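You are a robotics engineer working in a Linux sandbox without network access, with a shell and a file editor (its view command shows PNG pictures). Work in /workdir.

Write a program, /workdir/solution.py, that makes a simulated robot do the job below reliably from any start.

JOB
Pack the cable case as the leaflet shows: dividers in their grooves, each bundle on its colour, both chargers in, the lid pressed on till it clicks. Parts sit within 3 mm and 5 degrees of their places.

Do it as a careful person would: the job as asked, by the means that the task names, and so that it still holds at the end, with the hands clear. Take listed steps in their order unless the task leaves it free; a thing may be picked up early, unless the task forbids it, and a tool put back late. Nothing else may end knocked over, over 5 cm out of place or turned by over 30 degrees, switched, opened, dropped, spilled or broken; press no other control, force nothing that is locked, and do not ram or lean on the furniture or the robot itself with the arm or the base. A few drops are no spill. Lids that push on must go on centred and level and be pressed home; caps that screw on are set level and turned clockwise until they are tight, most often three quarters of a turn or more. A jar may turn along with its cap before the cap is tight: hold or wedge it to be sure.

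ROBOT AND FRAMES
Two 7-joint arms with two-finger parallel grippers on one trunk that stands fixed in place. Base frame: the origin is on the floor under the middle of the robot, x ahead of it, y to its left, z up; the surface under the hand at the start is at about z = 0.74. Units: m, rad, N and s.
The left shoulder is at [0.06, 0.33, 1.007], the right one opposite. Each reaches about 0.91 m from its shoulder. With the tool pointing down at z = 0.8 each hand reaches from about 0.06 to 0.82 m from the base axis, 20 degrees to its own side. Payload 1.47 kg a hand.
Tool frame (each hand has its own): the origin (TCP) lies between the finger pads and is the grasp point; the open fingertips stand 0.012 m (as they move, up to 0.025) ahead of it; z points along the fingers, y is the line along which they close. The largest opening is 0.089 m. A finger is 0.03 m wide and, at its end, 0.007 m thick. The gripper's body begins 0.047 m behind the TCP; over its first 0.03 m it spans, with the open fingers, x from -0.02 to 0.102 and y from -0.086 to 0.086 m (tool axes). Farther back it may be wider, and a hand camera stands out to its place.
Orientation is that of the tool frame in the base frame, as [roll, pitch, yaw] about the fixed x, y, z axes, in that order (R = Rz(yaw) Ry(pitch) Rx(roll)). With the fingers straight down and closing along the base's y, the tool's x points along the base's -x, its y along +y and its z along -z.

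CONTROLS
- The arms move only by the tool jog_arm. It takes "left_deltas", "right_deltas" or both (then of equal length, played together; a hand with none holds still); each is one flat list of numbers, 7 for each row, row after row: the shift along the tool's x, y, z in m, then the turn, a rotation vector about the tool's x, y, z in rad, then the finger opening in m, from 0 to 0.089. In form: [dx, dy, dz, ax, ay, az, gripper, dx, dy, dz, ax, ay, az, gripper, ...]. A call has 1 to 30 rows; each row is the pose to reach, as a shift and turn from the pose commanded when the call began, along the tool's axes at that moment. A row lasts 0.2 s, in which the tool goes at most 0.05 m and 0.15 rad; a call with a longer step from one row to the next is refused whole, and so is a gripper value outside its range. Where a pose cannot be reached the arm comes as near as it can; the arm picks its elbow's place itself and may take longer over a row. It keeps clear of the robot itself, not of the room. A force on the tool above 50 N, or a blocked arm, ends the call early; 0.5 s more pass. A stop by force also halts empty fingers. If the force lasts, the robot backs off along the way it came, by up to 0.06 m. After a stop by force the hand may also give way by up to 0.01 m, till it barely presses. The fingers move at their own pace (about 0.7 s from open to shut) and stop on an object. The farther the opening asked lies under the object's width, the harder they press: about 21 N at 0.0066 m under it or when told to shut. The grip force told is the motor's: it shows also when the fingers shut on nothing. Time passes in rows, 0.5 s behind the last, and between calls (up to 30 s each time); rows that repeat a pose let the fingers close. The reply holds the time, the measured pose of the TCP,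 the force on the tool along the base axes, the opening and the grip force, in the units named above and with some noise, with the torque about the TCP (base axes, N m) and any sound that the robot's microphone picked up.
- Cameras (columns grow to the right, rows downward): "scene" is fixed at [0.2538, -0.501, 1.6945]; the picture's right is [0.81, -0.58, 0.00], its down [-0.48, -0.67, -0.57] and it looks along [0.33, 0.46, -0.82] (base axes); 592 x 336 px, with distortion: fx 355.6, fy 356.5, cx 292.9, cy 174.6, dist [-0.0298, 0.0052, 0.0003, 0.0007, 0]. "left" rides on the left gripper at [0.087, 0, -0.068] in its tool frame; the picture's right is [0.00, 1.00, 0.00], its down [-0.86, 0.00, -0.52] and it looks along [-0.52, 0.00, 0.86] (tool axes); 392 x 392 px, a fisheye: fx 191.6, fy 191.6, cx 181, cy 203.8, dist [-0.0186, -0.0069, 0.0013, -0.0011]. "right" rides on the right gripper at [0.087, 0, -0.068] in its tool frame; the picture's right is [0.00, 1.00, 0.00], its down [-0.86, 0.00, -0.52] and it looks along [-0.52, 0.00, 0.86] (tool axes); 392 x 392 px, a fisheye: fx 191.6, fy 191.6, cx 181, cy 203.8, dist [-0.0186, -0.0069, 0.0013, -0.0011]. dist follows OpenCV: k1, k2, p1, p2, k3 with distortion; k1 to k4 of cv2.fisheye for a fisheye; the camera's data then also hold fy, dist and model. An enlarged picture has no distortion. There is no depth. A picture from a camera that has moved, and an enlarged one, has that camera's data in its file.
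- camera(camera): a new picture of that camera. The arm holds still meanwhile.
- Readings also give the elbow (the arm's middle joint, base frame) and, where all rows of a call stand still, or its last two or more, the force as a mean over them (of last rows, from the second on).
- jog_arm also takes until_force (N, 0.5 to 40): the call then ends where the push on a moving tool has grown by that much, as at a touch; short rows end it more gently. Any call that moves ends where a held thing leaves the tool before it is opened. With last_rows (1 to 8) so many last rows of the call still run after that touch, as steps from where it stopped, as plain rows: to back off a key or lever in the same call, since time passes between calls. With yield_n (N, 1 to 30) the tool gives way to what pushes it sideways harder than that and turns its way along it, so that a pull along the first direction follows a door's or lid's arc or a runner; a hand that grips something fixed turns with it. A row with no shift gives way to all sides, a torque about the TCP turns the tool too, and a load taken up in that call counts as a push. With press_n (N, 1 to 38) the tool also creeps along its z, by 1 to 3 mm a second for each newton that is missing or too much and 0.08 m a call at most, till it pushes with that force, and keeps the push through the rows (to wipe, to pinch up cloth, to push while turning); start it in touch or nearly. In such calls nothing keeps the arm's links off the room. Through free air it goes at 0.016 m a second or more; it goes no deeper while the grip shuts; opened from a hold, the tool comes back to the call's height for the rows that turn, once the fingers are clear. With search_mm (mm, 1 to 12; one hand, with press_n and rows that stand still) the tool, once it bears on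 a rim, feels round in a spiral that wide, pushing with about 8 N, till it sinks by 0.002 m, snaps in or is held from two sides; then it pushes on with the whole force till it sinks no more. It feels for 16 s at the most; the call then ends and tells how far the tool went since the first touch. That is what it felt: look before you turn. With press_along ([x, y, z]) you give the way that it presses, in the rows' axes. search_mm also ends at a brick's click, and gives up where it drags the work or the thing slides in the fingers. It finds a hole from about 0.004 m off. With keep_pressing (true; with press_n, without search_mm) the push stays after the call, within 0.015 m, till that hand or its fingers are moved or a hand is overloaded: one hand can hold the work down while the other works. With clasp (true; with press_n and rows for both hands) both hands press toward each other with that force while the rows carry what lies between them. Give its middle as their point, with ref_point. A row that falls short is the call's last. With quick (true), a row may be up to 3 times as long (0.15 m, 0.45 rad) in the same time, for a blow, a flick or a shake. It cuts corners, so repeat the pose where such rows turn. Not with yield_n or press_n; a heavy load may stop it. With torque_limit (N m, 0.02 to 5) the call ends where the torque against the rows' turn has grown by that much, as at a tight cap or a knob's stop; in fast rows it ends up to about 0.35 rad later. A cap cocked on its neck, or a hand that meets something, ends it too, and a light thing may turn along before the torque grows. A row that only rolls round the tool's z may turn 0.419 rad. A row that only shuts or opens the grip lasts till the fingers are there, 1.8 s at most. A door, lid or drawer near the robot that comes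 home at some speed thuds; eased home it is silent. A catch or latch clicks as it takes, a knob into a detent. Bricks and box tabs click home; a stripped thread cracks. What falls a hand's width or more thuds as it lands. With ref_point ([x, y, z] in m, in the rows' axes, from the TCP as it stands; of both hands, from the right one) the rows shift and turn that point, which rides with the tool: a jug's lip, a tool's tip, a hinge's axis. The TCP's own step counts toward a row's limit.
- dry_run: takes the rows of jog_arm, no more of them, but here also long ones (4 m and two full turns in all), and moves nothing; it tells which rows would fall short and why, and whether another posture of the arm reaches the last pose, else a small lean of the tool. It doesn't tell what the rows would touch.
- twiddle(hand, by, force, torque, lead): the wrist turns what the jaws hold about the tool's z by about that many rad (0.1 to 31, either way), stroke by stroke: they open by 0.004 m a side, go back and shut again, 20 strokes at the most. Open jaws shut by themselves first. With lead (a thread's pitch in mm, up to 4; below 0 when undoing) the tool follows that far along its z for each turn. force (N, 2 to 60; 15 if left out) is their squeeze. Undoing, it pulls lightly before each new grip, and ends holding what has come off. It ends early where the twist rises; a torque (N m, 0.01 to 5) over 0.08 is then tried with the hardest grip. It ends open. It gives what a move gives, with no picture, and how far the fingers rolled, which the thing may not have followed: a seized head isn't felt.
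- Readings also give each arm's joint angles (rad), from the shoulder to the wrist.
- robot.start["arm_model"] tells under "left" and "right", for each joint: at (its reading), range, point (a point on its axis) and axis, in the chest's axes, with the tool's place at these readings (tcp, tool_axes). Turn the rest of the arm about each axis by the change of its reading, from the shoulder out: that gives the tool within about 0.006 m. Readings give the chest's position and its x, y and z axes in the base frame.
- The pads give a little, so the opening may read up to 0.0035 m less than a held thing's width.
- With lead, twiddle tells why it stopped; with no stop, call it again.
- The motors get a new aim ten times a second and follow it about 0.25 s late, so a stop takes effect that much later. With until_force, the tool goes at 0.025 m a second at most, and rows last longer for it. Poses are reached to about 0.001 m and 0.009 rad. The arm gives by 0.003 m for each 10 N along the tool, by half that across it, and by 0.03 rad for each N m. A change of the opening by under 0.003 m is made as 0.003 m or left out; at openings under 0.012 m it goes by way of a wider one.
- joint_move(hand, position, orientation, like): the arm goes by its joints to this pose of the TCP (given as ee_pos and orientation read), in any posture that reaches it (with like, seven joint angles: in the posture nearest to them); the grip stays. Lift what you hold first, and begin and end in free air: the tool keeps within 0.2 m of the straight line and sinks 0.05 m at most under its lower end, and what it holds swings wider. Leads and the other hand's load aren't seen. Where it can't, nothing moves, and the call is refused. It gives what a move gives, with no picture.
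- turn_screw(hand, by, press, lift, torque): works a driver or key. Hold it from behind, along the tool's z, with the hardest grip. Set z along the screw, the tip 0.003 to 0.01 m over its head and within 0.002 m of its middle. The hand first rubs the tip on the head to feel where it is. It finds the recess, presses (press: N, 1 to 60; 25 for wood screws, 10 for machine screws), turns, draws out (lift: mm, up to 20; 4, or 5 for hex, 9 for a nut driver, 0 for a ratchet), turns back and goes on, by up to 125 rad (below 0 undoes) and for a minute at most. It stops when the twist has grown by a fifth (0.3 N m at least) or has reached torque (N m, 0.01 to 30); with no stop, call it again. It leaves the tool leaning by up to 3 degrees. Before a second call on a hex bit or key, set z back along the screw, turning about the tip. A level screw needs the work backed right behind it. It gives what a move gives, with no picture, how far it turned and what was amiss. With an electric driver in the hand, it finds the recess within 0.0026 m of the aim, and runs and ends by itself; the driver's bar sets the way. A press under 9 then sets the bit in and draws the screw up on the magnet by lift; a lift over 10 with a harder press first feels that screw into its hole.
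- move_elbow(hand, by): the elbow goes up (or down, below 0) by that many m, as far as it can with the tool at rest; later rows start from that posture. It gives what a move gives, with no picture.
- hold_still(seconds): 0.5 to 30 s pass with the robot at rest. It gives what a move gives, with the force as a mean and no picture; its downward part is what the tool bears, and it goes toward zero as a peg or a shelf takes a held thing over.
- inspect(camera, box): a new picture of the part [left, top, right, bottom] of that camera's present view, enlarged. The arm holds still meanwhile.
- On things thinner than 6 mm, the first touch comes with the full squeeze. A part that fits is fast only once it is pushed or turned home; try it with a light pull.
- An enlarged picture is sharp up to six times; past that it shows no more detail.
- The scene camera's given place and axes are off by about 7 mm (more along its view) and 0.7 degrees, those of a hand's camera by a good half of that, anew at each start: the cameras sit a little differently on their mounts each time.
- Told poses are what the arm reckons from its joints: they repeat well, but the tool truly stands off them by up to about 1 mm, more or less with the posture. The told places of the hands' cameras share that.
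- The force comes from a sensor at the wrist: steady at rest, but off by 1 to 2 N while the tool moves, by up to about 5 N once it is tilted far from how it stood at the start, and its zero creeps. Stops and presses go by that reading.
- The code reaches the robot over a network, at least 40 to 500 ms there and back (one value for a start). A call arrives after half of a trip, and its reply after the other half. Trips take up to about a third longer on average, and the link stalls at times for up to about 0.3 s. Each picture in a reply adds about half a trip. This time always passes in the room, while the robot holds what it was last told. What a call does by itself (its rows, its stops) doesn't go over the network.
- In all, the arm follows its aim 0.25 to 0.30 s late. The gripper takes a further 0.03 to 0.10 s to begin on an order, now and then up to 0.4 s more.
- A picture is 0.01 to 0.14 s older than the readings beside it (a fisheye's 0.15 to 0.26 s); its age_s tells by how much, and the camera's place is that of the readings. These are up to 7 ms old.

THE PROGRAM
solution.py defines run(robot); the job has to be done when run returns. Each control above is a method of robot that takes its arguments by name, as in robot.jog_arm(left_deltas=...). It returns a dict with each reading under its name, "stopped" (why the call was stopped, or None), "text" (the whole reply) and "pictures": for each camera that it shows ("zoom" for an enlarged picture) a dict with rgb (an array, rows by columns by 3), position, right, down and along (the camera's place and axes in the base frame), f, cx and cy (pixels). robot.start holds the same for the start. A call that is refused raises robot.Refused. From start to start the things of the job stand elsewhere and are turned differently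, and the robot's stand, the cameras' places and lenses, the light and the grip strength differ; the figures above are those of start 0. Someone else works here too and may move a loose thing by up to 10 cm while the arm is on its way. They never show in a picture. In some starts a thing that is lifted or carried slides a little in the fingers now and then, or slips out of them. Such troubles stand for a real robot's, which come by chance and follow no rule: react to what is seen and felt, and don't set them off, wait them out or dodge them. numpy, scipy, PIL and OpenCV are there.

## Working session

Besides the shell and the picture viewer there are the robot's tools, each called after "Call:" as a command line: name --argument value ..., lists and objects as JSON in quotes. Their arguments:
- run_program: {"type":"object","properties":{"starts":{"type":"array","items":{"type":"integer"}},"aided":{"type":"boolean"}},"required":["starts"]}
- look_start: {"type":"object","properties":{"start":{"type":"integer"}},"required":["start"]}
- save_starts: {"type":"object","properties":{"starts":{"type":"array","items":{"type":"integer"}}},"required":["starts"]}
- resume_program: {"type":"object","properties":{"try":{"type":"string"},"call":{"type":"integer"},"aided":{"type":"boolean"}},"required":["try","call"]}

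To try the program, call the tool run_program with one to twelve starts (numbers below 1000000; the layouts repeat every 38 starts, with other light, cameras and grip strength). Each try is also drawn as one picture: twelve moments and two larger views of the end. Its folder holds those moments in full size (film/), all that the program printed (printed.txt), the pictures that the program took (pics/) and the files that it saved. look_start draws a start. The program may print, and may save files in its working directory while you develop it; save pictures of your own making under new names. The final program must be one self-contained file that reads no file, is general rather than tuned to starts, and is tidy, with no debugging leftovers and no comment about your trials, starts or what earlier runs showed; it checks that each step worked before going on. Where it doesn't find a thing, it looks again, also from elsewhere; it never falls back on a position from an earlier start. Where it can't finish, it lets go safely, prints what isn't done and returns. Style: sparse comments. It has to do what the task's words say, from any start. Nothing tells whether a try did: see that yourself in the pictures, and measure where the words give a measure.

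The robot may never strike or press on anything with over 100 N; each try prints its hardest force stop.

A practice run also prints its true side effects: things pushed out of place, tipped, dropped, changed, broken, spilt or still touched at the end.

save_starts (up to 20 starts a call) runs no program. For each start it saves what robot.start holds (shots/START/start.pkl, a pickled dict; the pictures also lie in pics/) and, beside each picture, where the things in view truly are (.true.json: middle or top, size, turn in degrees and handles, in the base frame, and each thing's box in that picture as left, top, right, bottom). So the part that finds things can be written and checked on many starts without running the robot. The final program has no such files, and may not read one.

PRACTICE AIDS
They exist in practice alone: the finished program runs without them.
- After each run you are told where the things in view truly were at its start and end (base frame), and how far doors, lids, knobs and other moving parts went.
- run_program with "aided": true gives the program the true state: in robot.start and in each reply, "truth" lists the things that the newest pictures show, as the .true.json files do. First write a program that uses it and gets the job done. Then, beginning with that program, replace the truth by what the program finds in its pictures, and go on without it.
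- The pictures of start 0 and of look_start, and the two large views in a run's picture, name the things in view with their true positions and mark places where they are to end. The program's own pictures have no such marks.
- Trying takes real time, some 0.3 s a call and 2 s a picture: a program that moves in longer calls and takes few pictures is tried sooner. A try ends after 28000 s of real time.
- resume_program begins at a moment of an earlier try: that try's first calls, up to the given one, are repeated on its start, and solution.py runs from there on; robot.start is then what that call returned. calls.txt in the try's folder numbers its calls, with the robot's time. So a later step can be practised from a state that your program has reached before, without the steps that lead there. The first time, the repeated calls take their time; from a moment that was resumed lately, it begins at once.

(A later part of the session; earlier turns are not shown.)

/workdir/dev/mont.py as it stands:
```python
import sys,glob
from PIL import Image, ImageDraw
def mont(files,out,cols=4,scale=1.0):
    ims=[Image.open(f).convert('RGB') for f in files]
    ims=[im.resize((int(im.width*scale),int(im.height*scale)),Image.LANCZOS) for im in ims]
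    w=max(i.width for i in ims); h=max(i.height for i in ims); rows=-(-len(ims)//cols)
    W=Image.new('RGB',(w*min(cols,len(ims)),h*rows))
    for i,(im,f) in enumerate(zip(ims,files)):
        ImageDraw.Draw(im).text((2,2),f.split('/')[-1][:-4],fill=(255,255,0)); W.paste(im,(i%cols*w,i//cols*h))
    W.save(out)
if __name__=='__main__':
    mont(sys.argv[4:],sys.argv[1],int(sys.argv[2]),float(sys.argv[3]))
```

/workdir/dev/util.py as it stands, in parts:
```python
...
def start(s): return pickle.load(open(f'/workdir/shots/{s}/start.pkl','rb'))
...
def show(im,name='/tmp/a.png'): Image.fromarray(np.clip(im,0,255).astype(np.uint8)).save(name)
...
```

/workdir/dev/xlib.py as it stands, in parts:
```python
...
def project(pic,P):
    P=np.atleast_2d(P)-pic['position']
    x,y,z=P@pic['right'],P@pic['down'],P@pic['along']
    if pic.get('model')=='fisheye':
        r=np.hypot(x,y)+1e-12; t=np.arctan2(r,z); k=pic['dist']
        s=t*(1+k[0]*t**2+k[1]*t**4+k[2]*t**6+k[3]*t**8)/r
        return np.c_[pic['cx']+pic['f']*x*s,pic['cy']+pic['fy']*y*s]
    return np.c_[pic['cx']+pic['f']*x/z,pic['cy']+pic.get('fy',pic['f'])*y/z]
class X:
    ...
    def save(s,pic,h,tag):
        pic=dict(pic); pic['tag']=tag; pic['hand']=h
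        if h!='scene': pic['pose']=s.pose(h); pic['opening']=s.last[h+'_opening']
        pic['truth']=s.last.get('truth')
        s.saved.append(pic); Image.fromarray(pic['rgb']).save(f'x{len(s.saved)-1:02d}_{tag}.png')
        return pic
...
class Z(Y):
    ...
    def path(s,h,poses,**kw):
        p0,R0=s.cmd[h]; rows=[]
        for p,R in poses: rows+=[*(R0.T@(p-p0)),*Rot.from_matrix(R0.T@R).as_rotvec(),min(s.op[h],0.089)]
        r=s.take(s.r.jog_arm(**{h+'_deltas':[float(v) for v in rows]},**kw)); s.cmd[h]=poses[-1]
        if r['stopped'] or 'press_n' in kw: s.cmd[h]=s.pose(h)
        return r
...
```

Call:
run_program --starts '[5,14]' --aided true

```text
start 5: the program ran to its end; ended at 114 s after 76 calls; force stops 0; side effects: none; picture: runs/017_start5/film.png
truly, at the start (base frame, m): case divider middle [0.51, -0.29, 0.766], turned -90.0 degrees; case divider middle [0.546, -0.29, 0.766], turned -90.0 degrees; case divider middle [0.582, -0.29, 0.766], turned -90.0 degrees; case divider middle [0.618, -0.29, 0.766], turned -90.0 degrees; cable bundle middle [0.716, 0.271, 0.761], turned 3.0 degrees; cable bundle middle [0.691, 0.384, 0.753], turned -5.0 degrees; cable bundle middle [0.567, 0.34, 0.761], turned 125.0 degrees; cable bundle middle [0.561, 0.225, 0.761], turned -5.0 degrees; cable bundle middle [0.716, 0.202, 0.761], turned 0.0 degrees; travel charger middle [0.7, -0.231, 0.759], turned 83.0 degrees; travel charger middle [0.715, -0.335, 0.759], turned -85.0 degrees; case lid middle [0.718, -0.01, 0.762], turned -90.0 degrees; cable case middle [0.544, -0.01, 0.766], turned -90.0 degrees; green work board middle [0.628, -0.01, 0.75], turned -90.0 degrees; orange t-shirt middle [0.537, -0.535, 0.767], its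 own corners (two of the hem, then the upper outer ends) [[0.528, -0.574, 0.746], [0.546, -0.588, 0.745], [0.628, -0.542, 0.746], [0.458, -0.631, 0.745]], the middle of its top edge [0.488, -0.531, 0.745], 25% lying open
truly, at the end (base frame, m): case divider middle [0.51, -0.29, 0.766], turned -90.0 degrees; case divider middle [0.546, -0.29, 0.766], turned -90.0 degrees; case divider middle [0.582, -0.29, 0.766], turned -90.0 degrees; case divider middle [0.618, -0.29, 0.766], turned -90.0 degrees; cable bundle middle [0.716, 0.271, 0.761], turned 3.0 degrees; cable bundle middle [0.691, 0.384, 0.753], turned -5.0 degrees; cable bundle middle [0.567, 0.34, 0.761], turned 125.0 degrees; cable bundle middle [0.561, 0.225, 0.761], turned -5.0 degrees; cable bundle middle [0.716, 0.202, 0.761], turned 0.0 degrees; travel charger middle [0.577, -0.127, 0.763], turned 90.0 degrees; travel charger middle [0.715, -0.335, 0.759], turned -85.0 degrees; case lid middle [0.718, -0.01, 0.762], turned -90.0 degrees; cable case middle [0.545, -0.011, 0.766], turned -90.0 degrees; green work board middle [0.628, -0.01, 0.75], turned -90.0 degrees; amenity leaflet middle [0.914, -0.205, 0.873], turned -90.0 degrees; blue flannel middle [0.757, -0.49, 0.762], its own corners [[0.772, -0.52, 0.743], [0.748, -0.605, 0.752], [0.817, -0.552, 0.743], [0.736, -0.397, 0.745]], 26% lying open
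0. 15.] y90 t0 case [-0.  0. 18.] y-90 t0  []
seat -0.0005 tip [ 7.9 -0.3 20.9] F [0.3, -0.3, 0.2] op 0.036 25.4 [ 0. -1. 15.] y90 t0 case [-0.  0. 18.] y-90 t0 stopped in row 14 (r []
  open tip [ 8.  -0.3 21.2] F [0.3, -0.4, 1.3] op 0.036 2.8 [ 0. -1. 15.] y90 t0 case [-0.  0. 18.] y-90 t0  []
  up tip [ 7.5 -0.5 32.7] F [0.3, -0.2, -0.4] op 0.036 3.3 [-1. -1. 27.] y90 t0 case [-0.  0. 18.] y-90 t0  []
  regrip tip [ 7.1 -0.2 21.2] F [0.3, -0.1, 0.5] op 0.036 26.1 [-1.  0. 15.] y90 t0 case [-0.  0. 18.] y-90 t0  []
seat 0.0009 tip [ 8.   1.3 29.2] F [0.3, 0.0, 0.4] op 0.036 26.0 [-1.  1. 23.] y90 t0 case [-0.  0. 18.] y-90 t0 stopped in row 8 (ri []
  open tip [ 7.9  1.2 29.1] F [0.2, -0.1, 0.1] op 0.0367 0.2 [ 1.  0. 19.] y90 t14 case [-0.  0. 18.] y-90 t0  []
  up tip [ 7.4  0.8 41.3] F [0.1, -0.2, 0.1] op 0.0367 0.1 [ 1.  0. 19.] y90 t14 case [-0.  0. 18.] y-90 t0  []
  regrip tip [ 7.5 -0.5 27.1] F [0.9, -0.7, 2.4] op 0.0 22.0 [ 1. -8. 15.] y90 t0 case [ 2. -7. 18.] y-90 t0  []
seat -0.0009 tip [ 7.  -0.8 26.9] F [0.3, -0.2, 0.4] op 0.0 22.5 [ 1. -8. 15.] y90 t0 case [ 2. -7. 18.] y-90 t0 stopped in row 8 (ri []
  open tip [ 7.  -1.3 26.7] F [0.3, -1.3, -0.4] op 0.0367 0.0 [ 1. -3. 15.] y90 t0 case [ 2. -2. 18.] y-90 t0  []
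  up tip [ 7.4 -0.8 39.4] F [0.0, -0.4, 0.2] op 0.0367 0.0 [ 1. -3. 15.] y90 t0 case [ 2. -2. 18.] y-90 t0  []
  regrip tip [ 7.  -0.3 28. ] F [0.0, -0.2, 0.3] op 0.0 22.4 [ 1. -3. 15.] y90 t0 case [ 2. -2. 18.] y-90 t0  []
hover 0 tip [ 8.2  0.5 28.1] F [0.1, -0.4, 0.1] op 0.0 22.9 [ 1. -3. 15.] y90 t0 case [ 2. -2. 18.] y-90 t0  []
  drop tip [ 8.2  0.5 28.2] F [0.0, -0.4, 0.1] op 0.0439 0.1 [ 1.  1. 15.] y91 t0 case [ 1.  2. 18.] y-90 t0  []
  regrip tip [ 7.9  0.3 28.4] F [0.4, -0.4, 0.2] op 0.0 21.5 [ 2.  1. 15.] y91 t0 case [ 1.  2. 18.] y-90 t0  []
hover 0.0008 tip [ 7.2  0.8 28.3] F [0.2, -0.5, 0.0] op 0.0 21.1 [ 2.  1. 15.] y91 t0 case [ 1.  2. 18.] y-90 t0  []
  drop tip [ 7.2  0.8 28.4] F [0.2, -0.4, 0.1] op 0.0439 0.1 [ 2. -1. 15.] y90 t0 case [ 2. -1. 18.] y-90 t0  []
  regrip tip [ 7.5 -0.5 28.3] F [0.3, -0.3, 0.2] op 0.0 21.2 [ 2. -1. 15.] y90 t0 case [ 2. -1. 18.] y-90 t0  []
hover -0.0008 tip [ 7.7 -0.5 27.4] F [0.1, -0.3, 0.2] op 0.0 21.3 [ 2. -1. 15.] y90 t0 case [ 2. -1. 18.] y-90 t0  []
  drop tip [ 7.4 -1.  27.6] F [0.7, 0.1, -0.8] op 0.0432 0.1 [ 2. -1. 15.] y90 t0 case [ 1. -1. 18.] y-90 t0  []
  regrip tip [ 7.3  0.7 27.9] F [-0.1, -0.6, 0.1] op 0.0 22.7 [ 1. -1. 15.] y90 t0 case [ 1. -1. 18.] y-90 t0  []

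start 14: the program ran to its end; ended at 56 s after 32 calls; force stops 0; side effects: none; picture: runs/017_start14/film.png
truly, at the start (base frame, m): case divider middle [0.51, -0.19, 0.766], turned -90.0 degrees; case divider middle [0.546, -0.19, 0.766], turned -90.0 degrees; case divider middle [0.582, -0.19, 0.766], turned -90.0 degrees; case divider middle [0.618, -0.19, 0.766], turned -90.0 degrees; cable bundle middle [0.716, 0.371, 0.761], turned 3.0 degrees; cable bundle middle [0.668, 0.44, 0.761], turned 7.0 degrees; cable bundle middle [0.538, 0.414, 0.761], turned -14.0 degrees; cable bundle middle [0.555, 0.293, 0.761], turned -169.0 degrees; cable bundle middle [0.716, 0.302, 0.761], turned 0.0 degrees; travel charger middle [0.756, -0.114, 0.759], turned 53.0 degrees; travel charger middle [0.775, -0.232, 0.759], turned -175.0 degrees; case lid middle [0.718, 0.09, 0.762], turned -90.0 degrees; cable case middle [0.545, 0.09, 0.766], turned -90.0 degrees; green work board middle [0.628, 0.09, 0.75], turned -90.0 degrees; orange t-shirt middle [0.537, -0.435, 0.767], its own corners (two of the hem, then the upper outer ends) [[0.528, -0.474, 0.746], [0.546, -0.488, 0.745], [0.628, -0.442, 0.746], [0.458, -0.531, 0.745]], the middle of its top edge [0.488, -0.431, 0.745], 25% lying open; laundry basket middle [0.55, -0.442, 0.76], turned -90.0 degrees
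truly, at the end (base frame, m): case divider middle [0.511, -0.19, 0.766], turned -90.0 degrees; case divider middle [0.547, -0.19, 0.766], turned -90.0 degrees; case divider middle [0.583, -0.19, 0.766], turned -90.0 degrees; case divider middle [0.619, -0.19, 0.766], turned -90.0 degrees; cable bundle middle [0.716, 0.371, 0.761], turned 3.0 degrees; cable bundle middle [0.668, 0.44, 0.761], turned 7.0 degrees; cable bundle middle [0.538, 0.414, 0.761], turned -14.0 degrees; cable bundle middle [0.555, 0.293, 0.761], turned -169.0 degrees; cable bundle middle [0.716, 0.302, 0.761], turned 0.0 degrees; travel charger middle [0.756, -0.114, 0.759], turned 53.0 degrees; travel charger middle [0.775, -0.232, 0.759], turned -175.0 degrees; case lid middle [0.552, 0.086, 0.791], turned -90.0 degrees; cable case middle [0.552, 0.086, 0.766], turned -90.0 degrees; green work board middle [0.628, 0.09, 0.75], turned -90.0 degrees; orange t-shirt middle [0.537, -0.435, 0.767], its own corners (two of the hem, then the upper outer ends) [[0.528, -0.474, 0.746], [0.546, -0.488, 0.745], [0.628, -0.442, 0.746], [0.458, -0.531, 0.745]], the middle of its top edge [0.488, -0.431, 0.745], 25% lying open; laundry basket middle [0.55, -0.442, 0.76], turned -90.0 degrees
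plate tip [ 0.2  0.1 11.5] F [0.3, -0.2, 0.4] op 0.0296 0.4 [ 0.  0. 14.] y-90 t0 case [ 1.  0. 18.] y-90 t0  []
grip tip [ 0.1  0.1 12.3] F [-0.4, -0.1, 0.2] op 0.016 28.3 [ 0.  0. 14.] y-90 t0 case [ 1.  0. 18.] y-90 t0  []
lift tip [-0.2  0.3 62.5] F [0.1, 0.1, -2.1] op 0.016 28.2 [ 0.  0. 64.] y-90 t0 case [ 1.  0. 18.] y-90 t0  []
over tip [-0.5  0.6 62.3] F [0.2, 0.0, -2.2] op 0.016 27.4 [-0.  0. 64.] y-90 t0 case [ 1.  0. 18.] y-90 t0  []
down [0, 0.003, 0] tip [-0.2  3.  45.1] F [0.2, -0.1, -0.7] op 0.016 28.1 [ 1.  2. 47.] y-90 t1 case [ 1.  0. 18.] y-90 t0 stopped in row 10 (l []
down [0.003, 0, 0] tip [ 3.2 -0.1 47.5] F [-0.2, 0.2, -1.4] op 0.016 27.8 [ 4.  0. 49.] y-90 t1 case [ 1.  0. 18.] y-90 t0 stopped in row 8 (le []
down [0, 0.0015, 0] tip [ 0.3  1.4 45.6] F [0.0, 0.0, -0.4] op 0.016 27.9 [ 1.  1. 48.] y-90 t1 case [ 1.  0. 18.] y-90 t0 stopped in row 10 (l []
down [0.0015, 0, 0] tip [ 1.2  0.6 47.3] F [-0.3, -0.6, -2.0] op 0.016 28.0 [ 2.  0. 49.] y-90 t1 case [-0.  0. 18.] y-90 t0 stopped in row 8 (le []
down [0, 0, 0] tip [-0.1  0.3 46.3] F [0.3, 0.0, -2.0] op 0.016 27.4 [ 1.  0. 48.] y-90 t1 case [-0.  0. 18.] y-90 t0 stopped in row 9 (le []
press 10 tip [ 0.4  0.4 41.9] F [0.0, -0.2, -0.5] op 0.016 27.9 [ 1.  0. 44.] y-90 t0 case [ 1.  0. 18.] y-90 t0 stopped in row 7 (le []
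press 20 tip [ 1.5 -0.1 41.8] F [0.1, 0.3, 2.3] op 0.016 28.2 [ 2.  0. 44.] y-90 t0 case [ 2. -1. 18.] y-90 t0 stopped in row 8 (le []
press 35 tip [ 2.4 -1.4 40. ] F [-1.0, 1.2, 1.9] op 0.016 28.0 [ 3. -2. 43.] y-90 t0 case [ 3. -2. 18.] y-90 t0 stopped in row 13 (l ['heard: snap']
['clock: 50.8', 'heard: snap', "stopped in row 13 (left hand): the force on the tool changed by as much as was asked; the commanded pose now lies on the row's line, as far along as the tool got"]
press_n tip [ 7.9 -3.7 39.9] F [-9.6, 5.3, 33.5] op 0.016 28.0 [ 9. -4. 43.] y-90 t0 case [ 9. -4. 18.] y-90 t0  []
['clock: 52.5']
end tip [ 3.8 -1.6 77.3] F [0.0, 0.4, -0.2] op 0.0296 0.1 [ 8. -4. 43.] y-90 t0 case [ 8. -4. 18.] y-90 t0  []
```

```bash
cd /workdir; head -13 runs/017_start5/printed.txt | cut -c1-150; python3 dev/mont.py /tmp/a.png 4 1.0 runs/017_start14/x0*.png runs/016_start7/x01*.png
```

```text
over tip [ 7.1 -0.5 74.7] F [0.2, 0.1, -0.6] op 0.036 28.2 [-1. -1. 70.] y89 t0 case [-0.  0. 18.] y-90 t0  []
down [0, 0.003, 0] tip [ 7.8  2.6 28.8] F [0.0, -0.2, 0.3] op 0.036 27.9 [ 0.  2. 24.] y90 t0 case [ 1.  0. 18.] y-90 t0 stopped in row 8 (ri []
down [0.003, 0, 0] tip [10.   0.3 28.2] F [0.0, -0.1, 0.4] op 0.036 27.5 [ 2.  0. 24.] y90 t0 case [ 1.  0. 18.] y-90 t0 stopped in row 8 (ri []
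down [0, 0, 0] tip [ 8.4 -0.  20.2] F [-0.1, -0.1, 0.7] op 0.036 28.2 [ 0.  0. 16.] y90 t0 case [ 1.  0. 18.] y-90 t0 stopped in row 15 (r []
seat 0 tip [ 7.2  0.5 20.2] F [0.4, -0.2, 0.5] op 0.036 27.8 [-1.  0. 16.] y90 t0 case [ 1.  0. 18.] y-90 t0 stopped in row 15 (r []
  open tip [ 7.3  0.5 20.5] F [0.3, 0.2, 1.3] op 0.036 6.9 [-1.  0. 15.] y90 t0 case [ 1.  0. 18.] y-90 t0  []
  up tip [ 6.8 -0.2 32.6] F [0.1, -0.1, -0.2] op 0.036 6.6 [-1.  0. 28.] y90 t0 case [ 1.  0. 18.] y-90 t0  []
  regrip tip [ 7.  -0.  20.6] F [0.1, -0.1, 0.4] op 0.036 25.8 [-1.  0. 15.] y90 t0 case [ 1.  0. 18.] y-90 t0  []
seat 0.0005 tip [ 7.8 -0.  20.8] F [0.0, -0.2, 0.5] op 0.036 26.7 [ 0.  0. 15.] y90 t0 case [ 1.  0. 18.] y-90 t0 stopped in row 14 (r []
  open tip [ 7.8  0.  21.1] F [0.2, -0.3, 1.7] op 0.036 3.2 [ 0.  0. 15.] y90 t0 case [-0.  0. 18.] y-90 t0  []
  up tip [ 7.3  0.  32.8] F [0.0, -0.2, -0.3] op 0.036 3.7 [-1.  0. 27.] y90 t0 case [-0.  0. 18.] y-90 t0  []
  regrip tip [ 7.1  0.2 20.9] F [0.1, -0.2, 0.2] op 0.036 25.6 [-1.  0. 15.] y90 t0 case [-0.  0. 18.] y-90 t0  []
seat -0.0005 tip [ 7.9 -0.3 20.9] F [0.3, -0.3, 0.2] op 0.036 25.4 [ 0. -1. 15.] y90 t0 case [-0.  0. 18.] y-90 t0 stopped in row 14 (r []
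```

View /tmp/a.png

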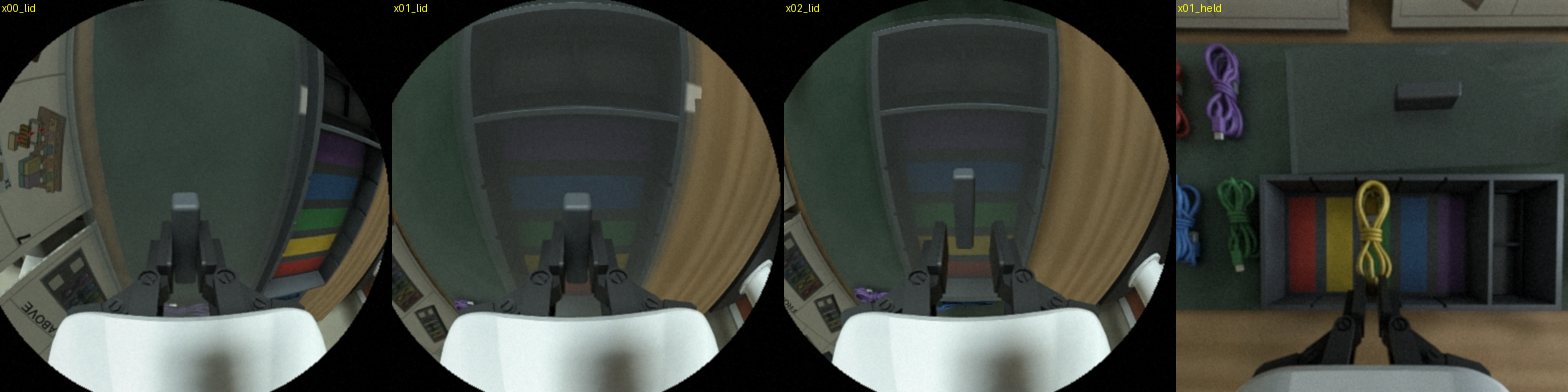

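```bash
cd /workdir; ls shots/0 shots/0/pics; python3 - <<'E'
import sys; sys.path.insert(0,'dev')
from util import *
ims=[]
for s in range(0,38,2):
    p=start(s)['pictures']['left']; ims.append(cv2.resize(p['rgb'][40:300],None,fx=0.8,fy=0.8,interpolation=cv2.INTER_AREA))
ims.append(ims[0]*0)
show(np.vstack([np.hstack(ims[i:i+5]) for i in range(0,20,5)]))
print({k:(v if k!='rgb' else v.shape) for k,v in start(3)['pictures']['scene'].items()}); print(start(3).keys())
E
```

```text
shots/0:
pics
start.pkl

shots/0/pics:
000_left.json
000_left.png
000_left.true.json
000_right.json
000_right.png
000_right.true.json
000_scene.json
000_scene.png
000_scene.true.json
{'position': array([-0.0208, -1.0709,  2.104 ]), 'right': array([ 0.8721, -0.4892,  0.    ]), 'down': array([-0.3533, -0.6298, -0.6917]), 'along': array([ 0.3384,  0.6033, -0.7222]), 'f': 448.4, 'cx': 292.9, 'cy': 174.6, 'fy': 449.5, 'dist': array([-0.0298,  0.0052,  0.0003,  0.0007,  0.    ]), 'model': 'radial', 'age_s': 0.054, 'rgb': (336, 592, 3)}
dict_keys(['stopped', 'text', 'clock', 'left_ee_pos', 'left_orientation', 'left_force', 'left_torque', 'left_opening', 'left_grip_force', 'left_joint angles', 'left_elbow', 'right_ee_pos', 'right_orientation', 'right_force', 'right_torque', 'right_opening', 'right_grip_force', 'right_joint angles', 'right_elbow', 'chest position', 'chest axes', 'pictures', 'arm_model'])
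```

View /tmp/a.png

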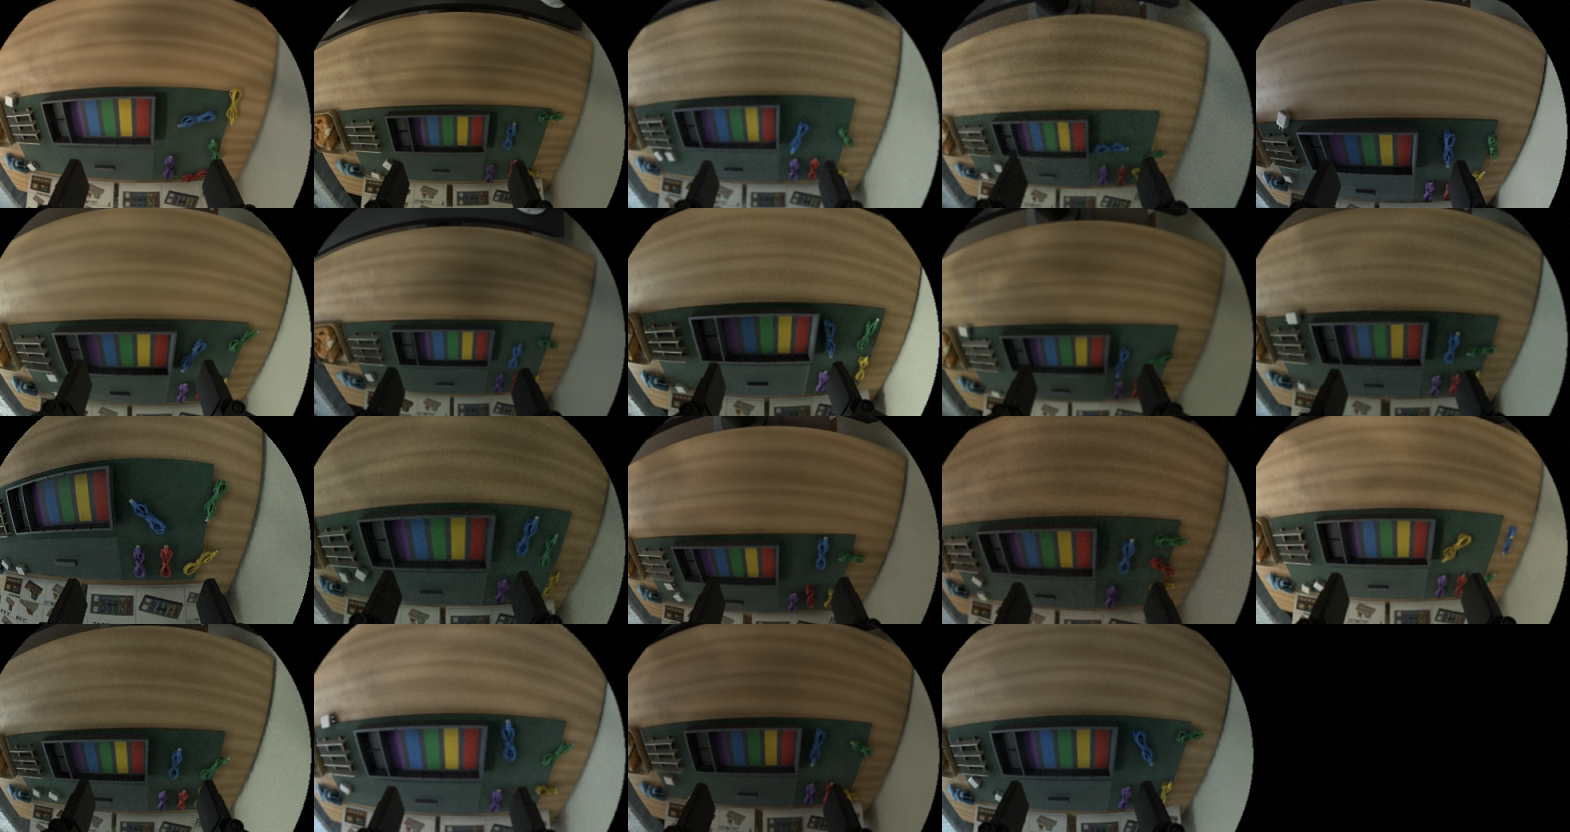

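```bash
cd /workdir/dev; python3 - <<'E'
from util import *
import json
def truth(s):
    T=json.load(open(f'../shots/{s}/pics/000_scene.true.json')); return T if isinstance(T,list) else T['things']
rows={}
for s in range(38):
    T=truth(s); c=np.array([t for t in T if t['name']=='cable case'][0]['centre']); c[2]=0.748
    for h in('left','right'):
        p=start(s)['pictures'][h]; im=cv2.GaussianBlur(p['rgb'].astype(np.float32),(0,0),0.6)
        def get(P):
            uv=project(p,P).round().astype(int); ok=(uv>2).all(1)&(uv<389).all(1); return im[uv[ok,1],uv[ok,0]]
        g=np.array([[a,b,0] for a in np.linspace(-1,1,9) for b in np.linspace(-1,1,9)])
        def add(k,v):
            if len(v) and np.median(v,0).max()>32: rows.setdefault(k,[]).append(np.median(v,0))
        add('wood',get(c+[-0.15,0,-0.008]+g*0.03)); add('board',get(c+[-0.05,0.17 if h=='left' else -0.18,0]+g*[0.02,0.005,0]))
        for k in range(5): add(f'patch{k}',get(c+[0.01,-0.058+0.046*k,0.004]+g*[0.02,0.005,0]))
        if h=='left':
            for n,t in zip('RYGBP',[t for t in T if t['name']=='cable bundle']):
                v=get(np.array(t['centre'])+g*0.012); 
                if len(v)<10: continue
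                sat=v.max(1)-v.min(1); v=v[sat>=np.percentile(sat,70)]; add('bundle'+n,v)
for k,v in rows.items():
    v=np.array(v,np.float32); H=cv2.cvtColor(v[None]/255,cv2.COLOR_RGB2HSV)[0]
    if k in('patch4','bundleR'): H[:,0]=(H[:,0]+180)%360-180
    L=np.log(v); 
    print(k,len(v),'rgb',np.median(v,0),'H',np.percentile(H[:,0],[3,15,50,85,97]).round(),'S',np.percentile(H[:,1],[3,15,50,85,97]).round(2),'V',np.percentile(v.max(1),[3,50,97]).round())
E
```

```text
wood 76 rgb [96.4898 81.3602 56.044 ] H [34. 35. 38. 40. 42.] S [0.33 0.37 0.42 0.46 0.5 ] V [ 79.  96. 130.]
patch0 76 rgb [43.7572 33.4321 53.0784] H [227. 262. 271. 278. 287.] S [0.17 0.32 0.39 0.42 0.44] V [38. 53. 75.]
patch1 76 rgb [35.2509 60.2536 84.1755] H [208. 210. 211. 212. 213.] S [0.53 0.56 0.59 0.62 0.64] V [ 64.  84. 114.]
patch2 76 rgb [35.998  71.8464 41.3021] H [120. 124. 130. 133. 136.] S [0.45 0.48 0.5  0.52 0.54] V [57. 72. 93.]
patch3 76 rgb [107.6133  96.887   31.7761] H [46. 47. 49. 52. 53.] S [0.62 0.67 0.72 0.75 0.77] V [ 89. 108. 142.]
patch4 76 rgb [81.2859 31.7744 26.2977] H [4. 5. 6. 7. 8.] S [0.58 0.63 0.69 0.72 0.74] V [ 61.  81. 109.]
bundleR 33 rgb [64.2681 28.1838 24.7752] H [  1.   5.   6.   8. 140.] S [0.12 0.5  0.64 0.67 0.7 ] V [39. 64. 88.]
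bundleY 31 rgb [80.7643 72.8281 30.8361] H [43. 46. 50. 51. 63.] S [0.41 0.56 0.66 0.7  0.73] V [ 36.  81. 125.]
bundleG 38 rgb [35.5029 62.7613 39.686 ] H [106. 117. 130. 135. 137.] S [0.34 0.41 0.45 0.49 0.51] V [44. 63. 92.]
bundleB 38 rgb [29.8514 49.1676 71.9527] H [209. 210. 212. 214. 216.] S [0.5  0.54 0.58 0.61 0.64] V [ 57.  72. 101.]
bundleP 37 rgb [46.215  37.7385 62.0177] H [254. 255. 262. 271. 273.] S [0.34 0.35 0.39 0.43 0.46] V [43. 62. 96.]
board 39 rgb [30.4706 41.5438 32.4897] H [110. 125. 136. 147. 152.] S [0.25 0.26 0.29 0.32 0.36] V [33. 42. 56.]
```

```bash
mkdir -p /workdir/src; cd /workdir/src; cat > a_core.py <<'E'
"""Packs the cable case: dividers, cable bundles, chargers, lid."""

import itertools

import cv2
import numpy as np
from scipy.ndimage import gaussian_filter1d, map_coordinates
from scipy.spatial.transform import Rotation

cv2.setNumThreads(1)

MM = 0.001
DEG = np.pi / 180
TABLE = 0.74
inv = np.linalg.inv
norm = np.linalg.norm


class Setback(Exception):
    """A step did not work; it may be tried again."""


# Poses are 4 x 4 matrices.


def shift(x=0.0, y=0.0, z=0.0):
    pose = np.eye(4)
    pose[:3, 3] = x, y, z
    return pose


def turn(x=0.0, y=0.0, z=0.0):
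    pose = np.eye(4)
    pose[:3, :3] = cv2.Rodrigues(np.array([x, y, z], float))[0]
    return pose


def step(change):
    return shift(*change[:3]) @ turn(*change[3:])


def change_of(pose):
    return np.r_[pose[:3, 3], Rotation.from_matrix(pose[:3, :3]).as_rotvec()]


def apply(pose, points):
    return np.asarray(points, float) @ pose[:3, :3].T + pose[:3, 3]


def place_of(pose):
    return pose[:3, 3].copy()


def yaw_of(pose):
    return np.arctan2(pose[1, 0], pose[0, 0])


def tilt_of(pose):
    return np.arccos(np.clip(pose[2, 2], -1, 1))


def level(position, yaw):
    return shift(*position) @ turn(z=yaw)


def raised(pose, height):
    return shift(z=height) @ pose


def wrap(angle):
    return (angle + np.pi) % (2 * np.pi) - np.pi


def corners(low, high):
    return np.array(list(itertools.product(*zip(low, high))), float)


def hand(yaw, lean=0.0, roll=0.0):
    """Fingers down, camera towards yaw; lean swings the fingers towards the camera's side."""
    return turn(z=yaw) @ turn(x=np.pi) @ turn(y=lean) @ turn(x=roll)


def finger_length(opening):
    return 0.025 - 0.013 * (max(opening - 0.008, 0) / 0.081) ** 2.6


# Pictures.


class View:
    """A picture with its camera's pose. A hand's view knows what the gripper hides."""

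    def __init__(self, picture, tool=None, opening=0.0, mount=np.eye(4)):
        self.rgb = cv2.GaussianBlur(picture["rgb"].astype(np.float32), (0, 0), 0.7)
        self.focal = np.array([picture["f"], picture.get("fy", picture["f"])])
        self.centre = np.array([picture["cx"], picture["cy"]])
        self.model, self.dist = picture.get("model"), np.array(picture.get("dist", []), float)
        self.told = shift(*picture["position"])
        axes = np.c_[picture["right"], picture["down"], picture["along"]]
        self.told[:3, :3] = Rotation.from_matrix(axes).as_matrix()
        self.camera = self.told @ mount
        self.tool, self.opening = tool, opening

    @property
    def eye(self):
        return self.camera[:3, 3]

    def project(self, points):
        local = (np.asarray(points) - self.eye) @ self.camera[:3, :3]
        side, depth = local[..., :2], local[..., 2:]
        if self.model == "fisheye":
            radius = norm(side, axis=-1, keepdims=True) + 1e-9
            angle = np.arctan2(radius, depth)
            side = side / radius * angle * np.polyval([*self.dist[::-1], 1], np.minimum(angle, 1.3) ** 2)
        else:
            side = side / np.maximum(depth, 1e-3)
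            if self.model == "radial":
                square = np.minimum((side**2).sum(-1, keepdims=True), 2)
                side = side * np.polyval([self.dist[1], self.dist[0], 1], square)
        return side * self.focal + self.centre

    def pixel_size(self, point):
        return norm(point - self.eye) / self.focal[0]

    def sees(self, points):
        pixels = self.project(points)
        seen = ((pixels > 2) & (pixels < np.array(self.rgb.shape[1::-1]) - 3)).all(-1)
        if self.model == "fisheye":
            seen &= norm(pixels - self.centre, axis=-1) < 0.98 * self.focal[0]
        if self.tool is None:
            return seen
        eye, local = apply(inv(self.tool), self.eye), apply(inv(self.tool), points)
        half = self.opening / 2
        for x in (0.016, -0.016):
            part = (eye[0] - x) / np.maximum(eye[0] - local[..., 0], 1e-6)
            y = np.abs(eye[1] + part * (local[..., 1] - eye[1]))
            z = eye[2] + part * (local[..., 2] - eye[2])
            outer = half + 0.0155 + np.clip(0.006 - z, 0, 1) * 1.1
            finger = (z < finger_length(self.opening) + MM) & (y > half - MM) & (y < outer)
            seen &= ~((part < 1) & (finger | (z < -0.04)))
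        return seen

    def sample(self, pixels):
        pixels = np.ascontiguousarray(pixels, np.float32)
        return cv2.remap(self.rgb, pixels, None, cv2.INTER_LINEAR, borderMode=cv2.BORDER_REPLICATE)


class Chart:
    """A view redrawn on the xy plane of a pose, with rows along x and columns along y."""

    def __init__(self, view, pose, half_x, half_y, pitch):
        self.pose, self.pitch, self.half = pose, pitch, np.array([half_x, half_y])
        self.x, self.y = np.meshgrid(
            np.arange(-half_x, half_x, pitch), np.arange(-half_y, half_y, pitch), indexing="ij"
        )
        self.points = apply(pose, np.dstack([self.x, self.y, 0 * self.x]))
        self.seen = view.sees(self.points)
        self.rgb = view.sample(view.project(self.points))

    def clean(self, mask, close=0.0, open_=0.0):
        mask = (mask & self.seen).astype(np.uint8)
        for operation, width in ((cv2.MORPH_CLOSE, close), (cv2.MORPH_OPEN, open_)):
            size = 2 * round(width / self.pitch / 2) + 1
            mask = cv2.morphologyEx(mask, operation, cv2.getStructuringElement(cv2.MORPH_ELLIPSE, (size, size)))
        return mask > 0

    def blobs(self, mask, least_area):
        count, labels, stats, _ = cv2.connectedComponentsWithStats(mask.astype(np.uint8))
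        areas = stats[:, cv2.CC_STAT_AREA] * self.pitch**2
        return [labels == k for k in sorted(range(1, count), key=lambda k: -areas[k]) if areas[k] >= least_area]

    def box(self, blob):
        """The smallest box round a blob: its pose (x along the long side), length and width."""
        flat = np.c_[self.x[blob], self.y[blob]].astype(np.float32) / np.float32(MM)
        (x, y), (length, width), angle = cv2.minAreaRect(flat)
        if length < width:
            length, width, angle = width, length, angle + 90
        return self.pose @ level((x * MM, y * MM, 0), angle * DEG), length * MM, width * MM

    def within(self, pose, half_x, half_y):
        local = np.abs(apply(inv(pose), self.points))
        return (local[..., 0] < half_x) & (local[..., 1] < half_y)


# Fitting a thing's edges to pictures. An edge point holds its place, its direction and the
# colour weights whose sum rises towards the left of that direction.


def edge(start, end, weights, spacing=4 * MM):
    start, end = np.array(start, float), np.array(end, float)
    length = norm(end - start)
    count = max(1, round(length / spacing))
    points = start + np.outer((np.arange(count) + 0.5) / count, end - start)
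    return np.c_[points, np.tile(np.r_[(end - start) / length, weights], (count, 1))]


def loop(points, weights, spacing=4 * MM):
    return np.vstack([edge(a, b, weights, spacing) for a, b in zip(points, np.roll(points, -1, 0))])


def rectangle(x0, x1, y0, y1, z):
    return np.array([(x0, y0, z), (x1, y0, z), (x1, y1, z), (x0, y1, z)], float)


def silhouette(view, pose, vertices, weights, spacing):
    pixels = view.project(apply(pose, vertices)).astype(np.float32)
    order = cv2.convexHull(pixels, clockwise=True, returnPoints=False)[:, 0]
    hull = vertices[order]
    sides = [(a, b) for a, b in zip(hull, np.roll(hull, -1, 0)) if norm(b - a) > 0.6 * spacing]
    return np.vstack([edge(a, b, weights, spacing) for a, b in sides])


def edge_pixels(view, pose, edges):
    pixels = view.project(apply(pose, edges[:, :3]))
    along = view.project(apply(pose, edges[:, :3] + MM * edges[:, 3:6])) - pixels
    along /= norm(along, axis=1, keepdims=True) + 1e-9
    return pixels, along, np.c_[along[:, 1], -along[:, 0]]


def match_edges(view, pose, edges, reach):
    """For each edge point: the pixel where the picture shows it, its normal and whether it was found."""
    pixels, along, normal = edge_pixels(view, pose, edges)
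    span = max(reach / view.pixel_size(place_of(pose)), 2.0)
    offsets = np.arange(-span - 1.5, span + 1.51, 0.5)
    line = pixels[:, None] + offsets[None, :, None] * normal[:, None]
    colours = np.mean([view.sample(line + t * along[:, None]) for t in (-2, 0, 2)], axis=0)
    slope = 2 * gaussian_filter1d((colours * edges[:, None, 6:]).sum(2), 1.2, axis=1, order=1)
    slope /= 0.5 * (colours.mean(2) + view.rgb.mean())
    best = 2 + np.argmax((slope * np.exp(-0.5 * (offsets / span) ** 2))[:, 2:-2], axis=1)
    rows = np.arange(len(best))
    best += np.argmax([slope[rows, best + k] for k in (-1, 0, 1)], axis=0) - 1
    before, peak, after = (slope[rows, best + k] for k in (-1, 0, 1))
    found = (peak > 0.015) & (peak >= before) & (peak >= after)
    fraction = np.clip(0.5 * (before - after) / (before - 2 * peak + after - 1e-9), -1, 1)
    return pixels + normal * (offsets[best] + 0.5 * fraction)[:, None], normal, found


def visible_edges(view, pose, outline):
    edges = outline(view, pose)
    return edges[view.sees(apply(pose, edges[:, :3]))]


def slide_to_edges(view, pose, outline, reach, swing, pitch):
    """The shift and yaw, on a grid, at which the outline meets the most contrast."""
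    edges = visible_edges(view, pose, outline)
    if len(edges) < 8:
        return pose
    blur = max(0.6 * pitch / view.pixel_size(place_of(pose)), 0.7)
    smooth = cv2.GaussianBlur(np.log(view.rgb + 12), (0, 0), blur)
    lever = norm(edges[:, :2], axis=1).max()
    grid = np.arange(-round(reach / pitch), round(reach / pitch) + 1) * pitch
    shifts = np.array([(x, y, 0) for x in grid for y in grid]) @ pose[:3, :3].T
    best = -np.inf, pose
    for yaw in np.arange(-round(swing * lever / pitch), round(swing * lever / pitch) + 1) * pitch / lever:
        turned = pose @ turn(z=yaw)
        normal = edge_pixels(view, turned, edges)[2] * blur
        pixels = view.project(apply(turned, edges[:, :3])[None] + shifts[:, None])
        inner, outer = (cv2.remap(smooth, np.float32(pixels + s * normal), None, cv2.INTER_LINEAR,
                                  borderMode=cv2.BORDER_REPLICATE) for s in (1, -1))
        score = np.tanh(4 * ((inner - outer) * edges[:, 6:]).sum(2)).sum(1)
        if score.max() > best[0]:
            best = score.max(), shift(*shifts[score.argmax()]) @ turned
    return best[1]


def fit(views, pose, outline, spread, reaches, mount_spread=None):
    """Refines a pose, and with mount_spread the camera's mount, on the edges in the views.

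    spread is the expected error of each of the pose's six freedoms. Returns the pose, the
    mount's correction and the share of the edge points that were met.
    """
    prior = np.r_[spread, mount_spread or ()] + 1e-7
    state = np.zeros(len(prior))
    cameras = [view.camera for view in views]

    def adopt(state):
        mount = step(state[6:]) if mount_spread else np.eye(4)
        for view, camera in zip(views, cameras):
            view.camera = camera @ mount
        return pose @ step(state[:6]), mount

    def misses(state):
        now = adopt(state)[0]
        return np.concatenate([
            ((view.project(apply(now, points)) - pixels) * normal).sum(1) * view.pixel_size(place_of(now))
            for view, points, pixels, normal in matches
        ])

    for reach in reaches:
        now, matches, total = adopt(state)[0], [], 0
        for view in views:
            edges = visible_edges(view, now, outline)
            total += len(edges)
            if len(edges):
                pixels, normal, found = match_edges(view, now, edges, reach)
                matches.append((view, edges[found, :3], pixels[found], normal[found]))
        if sum(len(match[1]) for match in matches) < 6:
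            return (*adopt(0 * state), 0.0)
        miss = misses(state)
        slopes = np.array([(misses(state + d) - miss) / 1e-5 for d in 1e-5 * np.eye(len(state))]).T * prior
        move = np.zeros(len(state))
        for scale in np.geomspace(reach, max(reach / 5, 0.2 * MM), 6):
            weight = 1 / (1 + ((miss + slopes @ move) / scale) ** 2) ** 1.5 / (0.6 * MM) ** 2
            normal_matrix = slopes.T * weight @ slopes + np.eye(len(state))
            move = -np.linalg.solve(normal_matrix, slopes.T * weight @ miss + state / prior)
        state = state + move * prior
    tolerance = max(0.5 * MM, 0.7 * views[0].pixel_size(place_of(pose)))
    share = (np.abs(misses(state)) < tolerance).sum() / total
    return (*adopt(state), share)
E
cat > b_case.py <<'E'


# The case. Its origin is the middle of its underside; y runs from the charger bay to the red lane.

COLOURS = ("purple", "blue", "green", "yellow", "red")
HUES = ((272, 28), (212, 18), (128, 26), (52, 11), (4, 14))
CONTRASTS = np.array([(0.3, -1, 0.7), (-1, 0.1, 0.9), (-0.7, 1, -0.3), (0.55, 0.45, -1), (1, -0.5, -0.5)])
BLUISH = np.array([-0.3, 0.1, 1.0])
FLOOR, RIM = 4 * MM, 36 * MM
LANES = (-57.9 + 46 * np.arange(5)) * MM
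GROOVES = (-35.1 + 46 * np.arange(4)) * MM
BAY = -116.3 * MM
PATCH_EDGES = np.vstack([
    loop(rectangle(-58 * MM, 58 * MM, y - 16 * MM, y + 16 * MM, FLOOR), weights, 7 * MM)
    for y, weights in zip(LANES, CONTRASTS)
])
OUTER_EDGES = loop(rectangle(-70, 70, -155, 155, 36) * MM, BLUISH, 5 * MM)
INNER_EDGES = np.vstack([
    loop(rectangle(-64, 64, y0, y1, 36)[::-1] * MM, BLUISH, 5 * MM) for y0, y1 in ((-149, -83.6), (-79.5, 149))
])


def colour_mask(rgb, colour):
    hue, saturation, value = cv2.split(cv2.cvtColor(rgb / 255, cv2.COLOR_RGB2HSV))
    middle, width = HUES[colour]
    least = (0.2, 0.36, 0.38, 0.5, 0.4)[colour]
    return (np.abs((hue - middle + 180) % 360 - 180) < width) & (saturation > least) & (value > 0.07)


def case_outline(dividers=False, patches=True):
    def outline(view, pose):
        eye = apply(inv(pose), view.eye)
        facing = np.cross(INNER_EDGES[:, 3:6], eye - INNER_EDGES[:, :3])[:, 2] < -8 * MM
        edges = [OUTER_EDGES, INNER_EDGES[facing]]
        if patches:
            floor = PATCH_EDGES[:, :3]
            mouth = floor + (eye - floor) * (RIM - FLOOR) / (eye[2] - FLOOR)
            clear = (np.abs(mouth[:, 0]) < 62 * MM) & (mouth[:, 1] > -78 * MM) & (mouth[:, 1] < 147 * MM)
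            if dividers:
                lane = LANES[np.abs(floor[:, 1:2] - LANES).argmin(1)]
                clear &= np.abs(mouth[:, 1] - lane) < 19.5 * MM
            edges.append(PATCH_EDGES[clear])
        return np.vstack(edges)

    return outline


def spot_case(view, height):
    """The case's rough pose from its row of five colours, or None."""
    chart = Chart(view, shift(0.55, 0, height + FLOOR), 0.4, 0.65, 4 * MM)
    maps = [cv2.blur(np.float32(colour_mask(chart.rgb, k) & chart.seen), (5, 5)) for k in range(5)]
    best = 0, None
    for yaw in np.arange(0, 360, 4) * DEG:
        score = 0
        for share, y in zip(maps, LANES):
            total = 0
            for x in (-0.044, -0.015, 0.015, 0.044):
                rows, columns, _ = apply(turn(z=yaw), (x, y, 0)) / chart.pitch
                total = total + cv2.warpAffine(share, np.float32([[1, 0, -columns], [0, 1, -rows]]), share.shape[::-1])
            score = score + np.sqrt(total / 4) / 5
        if score.max() > best[0]:
            x, y, _ = chart.points[score >= score.max() - 1e-3].mean(0)
            best = score.max(), level((x, y, height), yaw)
    return best[1] if best[0] > 0.62 else None


def fit_case(view, pose, outline, reach):
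    """The case's pose near a guess, or None."""
    if reach > 3 * MM:
        pose = slide_to_edges(view, pose, outline, reach, reach / 0.2, 2 * MM)
    spread = (3 * MM, 3 * MM, 0.5 * MM, 0.001, 0.001, 0.02)
    found, _, share = fit([view], pose, outline, spread, np.array([2.5, 1.5, 1, 0.8]) * MM)
    return (level((*found[:2, 3], pose[2, 3]), yaw_of(found)), share) if share > 0.0 else None
E
cat > ../dev/t_case.py <<'E'
import sys,json,pickle,time
exec(open('/workdir/src/a_core.py').read()); exec(open('/workdir/src/b_case.py').read())
from PIL import Image
np.set_printoptions(precision=2,suppress=True,linewidth=200)
def tool_of(r,h):
    T=shift(*r[h+'_ee_pos']); T[:3,:3]=Rotation.from_euler('xyz',r[h+'_orientation']).as_matrix(); return T
ims=[]
for s in range(0,38,3):
    r=pickle.load(open(f'/workdir/shots/{s}/start.pkl','rb')); T=json.load(open(f'/workdir/shots/{s}/pics/000_scene.true.json')); T=T if isinstance(T,list) else T['things']
    c=np.array([t for t in T if t['name']=='cable case'][0]['centre']); out=[]
    for h in('left','right','scene'):
        v=View(r['pictures'][h]) if h=='scene' else View(r['pictures'][h],tool_of(r,h),r[h+'_opening'])
        t=time.time(); P=spot_case(v,0.748); t1=time.time()
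        if P is None: out.append(h+' none'); continue
        Q,sh=fit_case(v,P,case_outline(),0.014)
        out.append(f'{h} {(P[:2,3]-c[:2])*1000} {yaw_of(P)/DEG:.0f} -> {(Q[:2,3]-c[:2])*1000} {yaw_of(Q)/DEG:.1f} {sh:.2f}')
        if h=='left' and len(ims)<3:
            im=cv2.resize(r['pictures'][h]['rgb'],None,fx=2,fy=2); e=visible_edges(v,Q,case_outline())
            for u in v.project(apply(Q,e[:,:3])): cv2.circle(im,tuple(int(round(a*2+.5)) for a in u),0,(255,255,255),-1)
            ch=Chart(v,shift(0.55,0,0.75),0.4,0.6,0.004)
            for u in v.project(ch.points[~ch.seen]): cv2.circle(im,tuple(int(a*2) for a in u),0,(255,0,0),-1)
            ims.append(im[200:700,100:620])
    print(s,' | '.join(out),round(t1-t,2),round(time.time()-t1,2))
Image.fromarray(np.hstack(ims)).save('/tmp/a.png')
E
python3 ../dev/t_case.py
```

```text
0 left [0. 0.] 0 -> [-4.66 -1.85] -0.1 0.66 | right [6. 0.] 0 -> [-2.72 -1.19] -0.2 0.60 | scene none 0.5 0.0
3 left [6. 2.] 0 -> [1.74 0.46] -0.1 0.69 | right [ 6. -6.] 0 -> [-0.89 -8.05] 0.1 0.55 | scene none 0.54 0.0
6 left [ 7. -4.] 0 -> [-3.15 -3.47] 0.3 0.69 | right [ 5. -6.] 0 -> [-3.23 -9.24] -0.3 0.65 | scene none 0.49 0.0
9 left [6. 0.] 0 -> [-1.62 -1.82] 0.2 0.61 | right [ 0. -4.] 0 -> [-3.33 -9.07] 0.4 0.71 | scene none 0.52 0.0
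12 left [ 9. -4.] 0 -> [-2.51 -2.33] -0.5 0.66 | right [1. 4.] 0 -> [-6.75 -0.9 ] 0.3 0.69 | scene [5. 0.] 0 -> [-2.22 -4.15] 0.5 0.56 0.54 0.16
15 left [ 2. -2.] 0 -> [-1.09 -3.48] -0.1 0.75 | right [ 6. -6.] 0 -> [-2.32 -8.39] 0.1 0.60 | scene [ 6. 18.] 0 -> [-1.54 12.21] -0.6 0.64 0.51 0.15
18 left [ 8. -2.] 0 -> [-1.81 -1.29] -0.7 0.61 | right [ 8. -6.] 0 -> [-1.64 -5.59] -0.4 0.68 | scene [0. 2.] 0 -> [-2.74  4.46] -0.3 0.78 0.51 0.19
21 left [ 8. -2.] 0 -> [-1.76 -1.25] -0.2 0.69 | right [16.  2.] 0 -> [6.01 0.04] -0.5 0.65 | scene [-4. 18.] 0 -> [-4.27 11.81] 0.7 0.67 0.49 0.15
24 left [7. 6.] 0 -> [-0.28  4.12] 0.4 0.77 | right [7. 2.] 0 -> [-0.06 -3.11] -0.2 0.65 | scene [-2.6  6.8] 0 -> [-4.71  6.47] 0.3 0.94 0.49 0.16
27 left [12. -4.] 0 -> [ 4.28 -0.21] -0.4 0.75 | right [8. 4.] 0 -> [1.1  3.12] -0.4 0.67 | scene [4. 8.] 0 -> [-0.87 12.65] -0.0 0.60 0.53 0.15
30 left [-1.  2.] 0 -> [-5.09  2.33] -0.6 0.53 | right [ 7. -2.] 0 -> [-1.75 -8.06] 0.1 0.68 | scene none 0.54 0.0
33 left [13. -6.] 0 -> [ 2.36 -6.73] -0.8 0.54 | right [ 3. 10.] 0 -> [-5.27  5.89] -0.4 0.67 | scene [43. 14.] 0 -> [30.69 15.49] -1.3 0.52 0.48 0.13
36 left [ 1. -8.] 0 -> [-2.72 -7.83] 0.0 0.76 | right [17.  6.] 0 -> [5.8  4.11] -0.4 0.63 | scene [17. 18.] 0 -> [ 9.08 15.64] -0.3 0.65 0.53 0.14
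```

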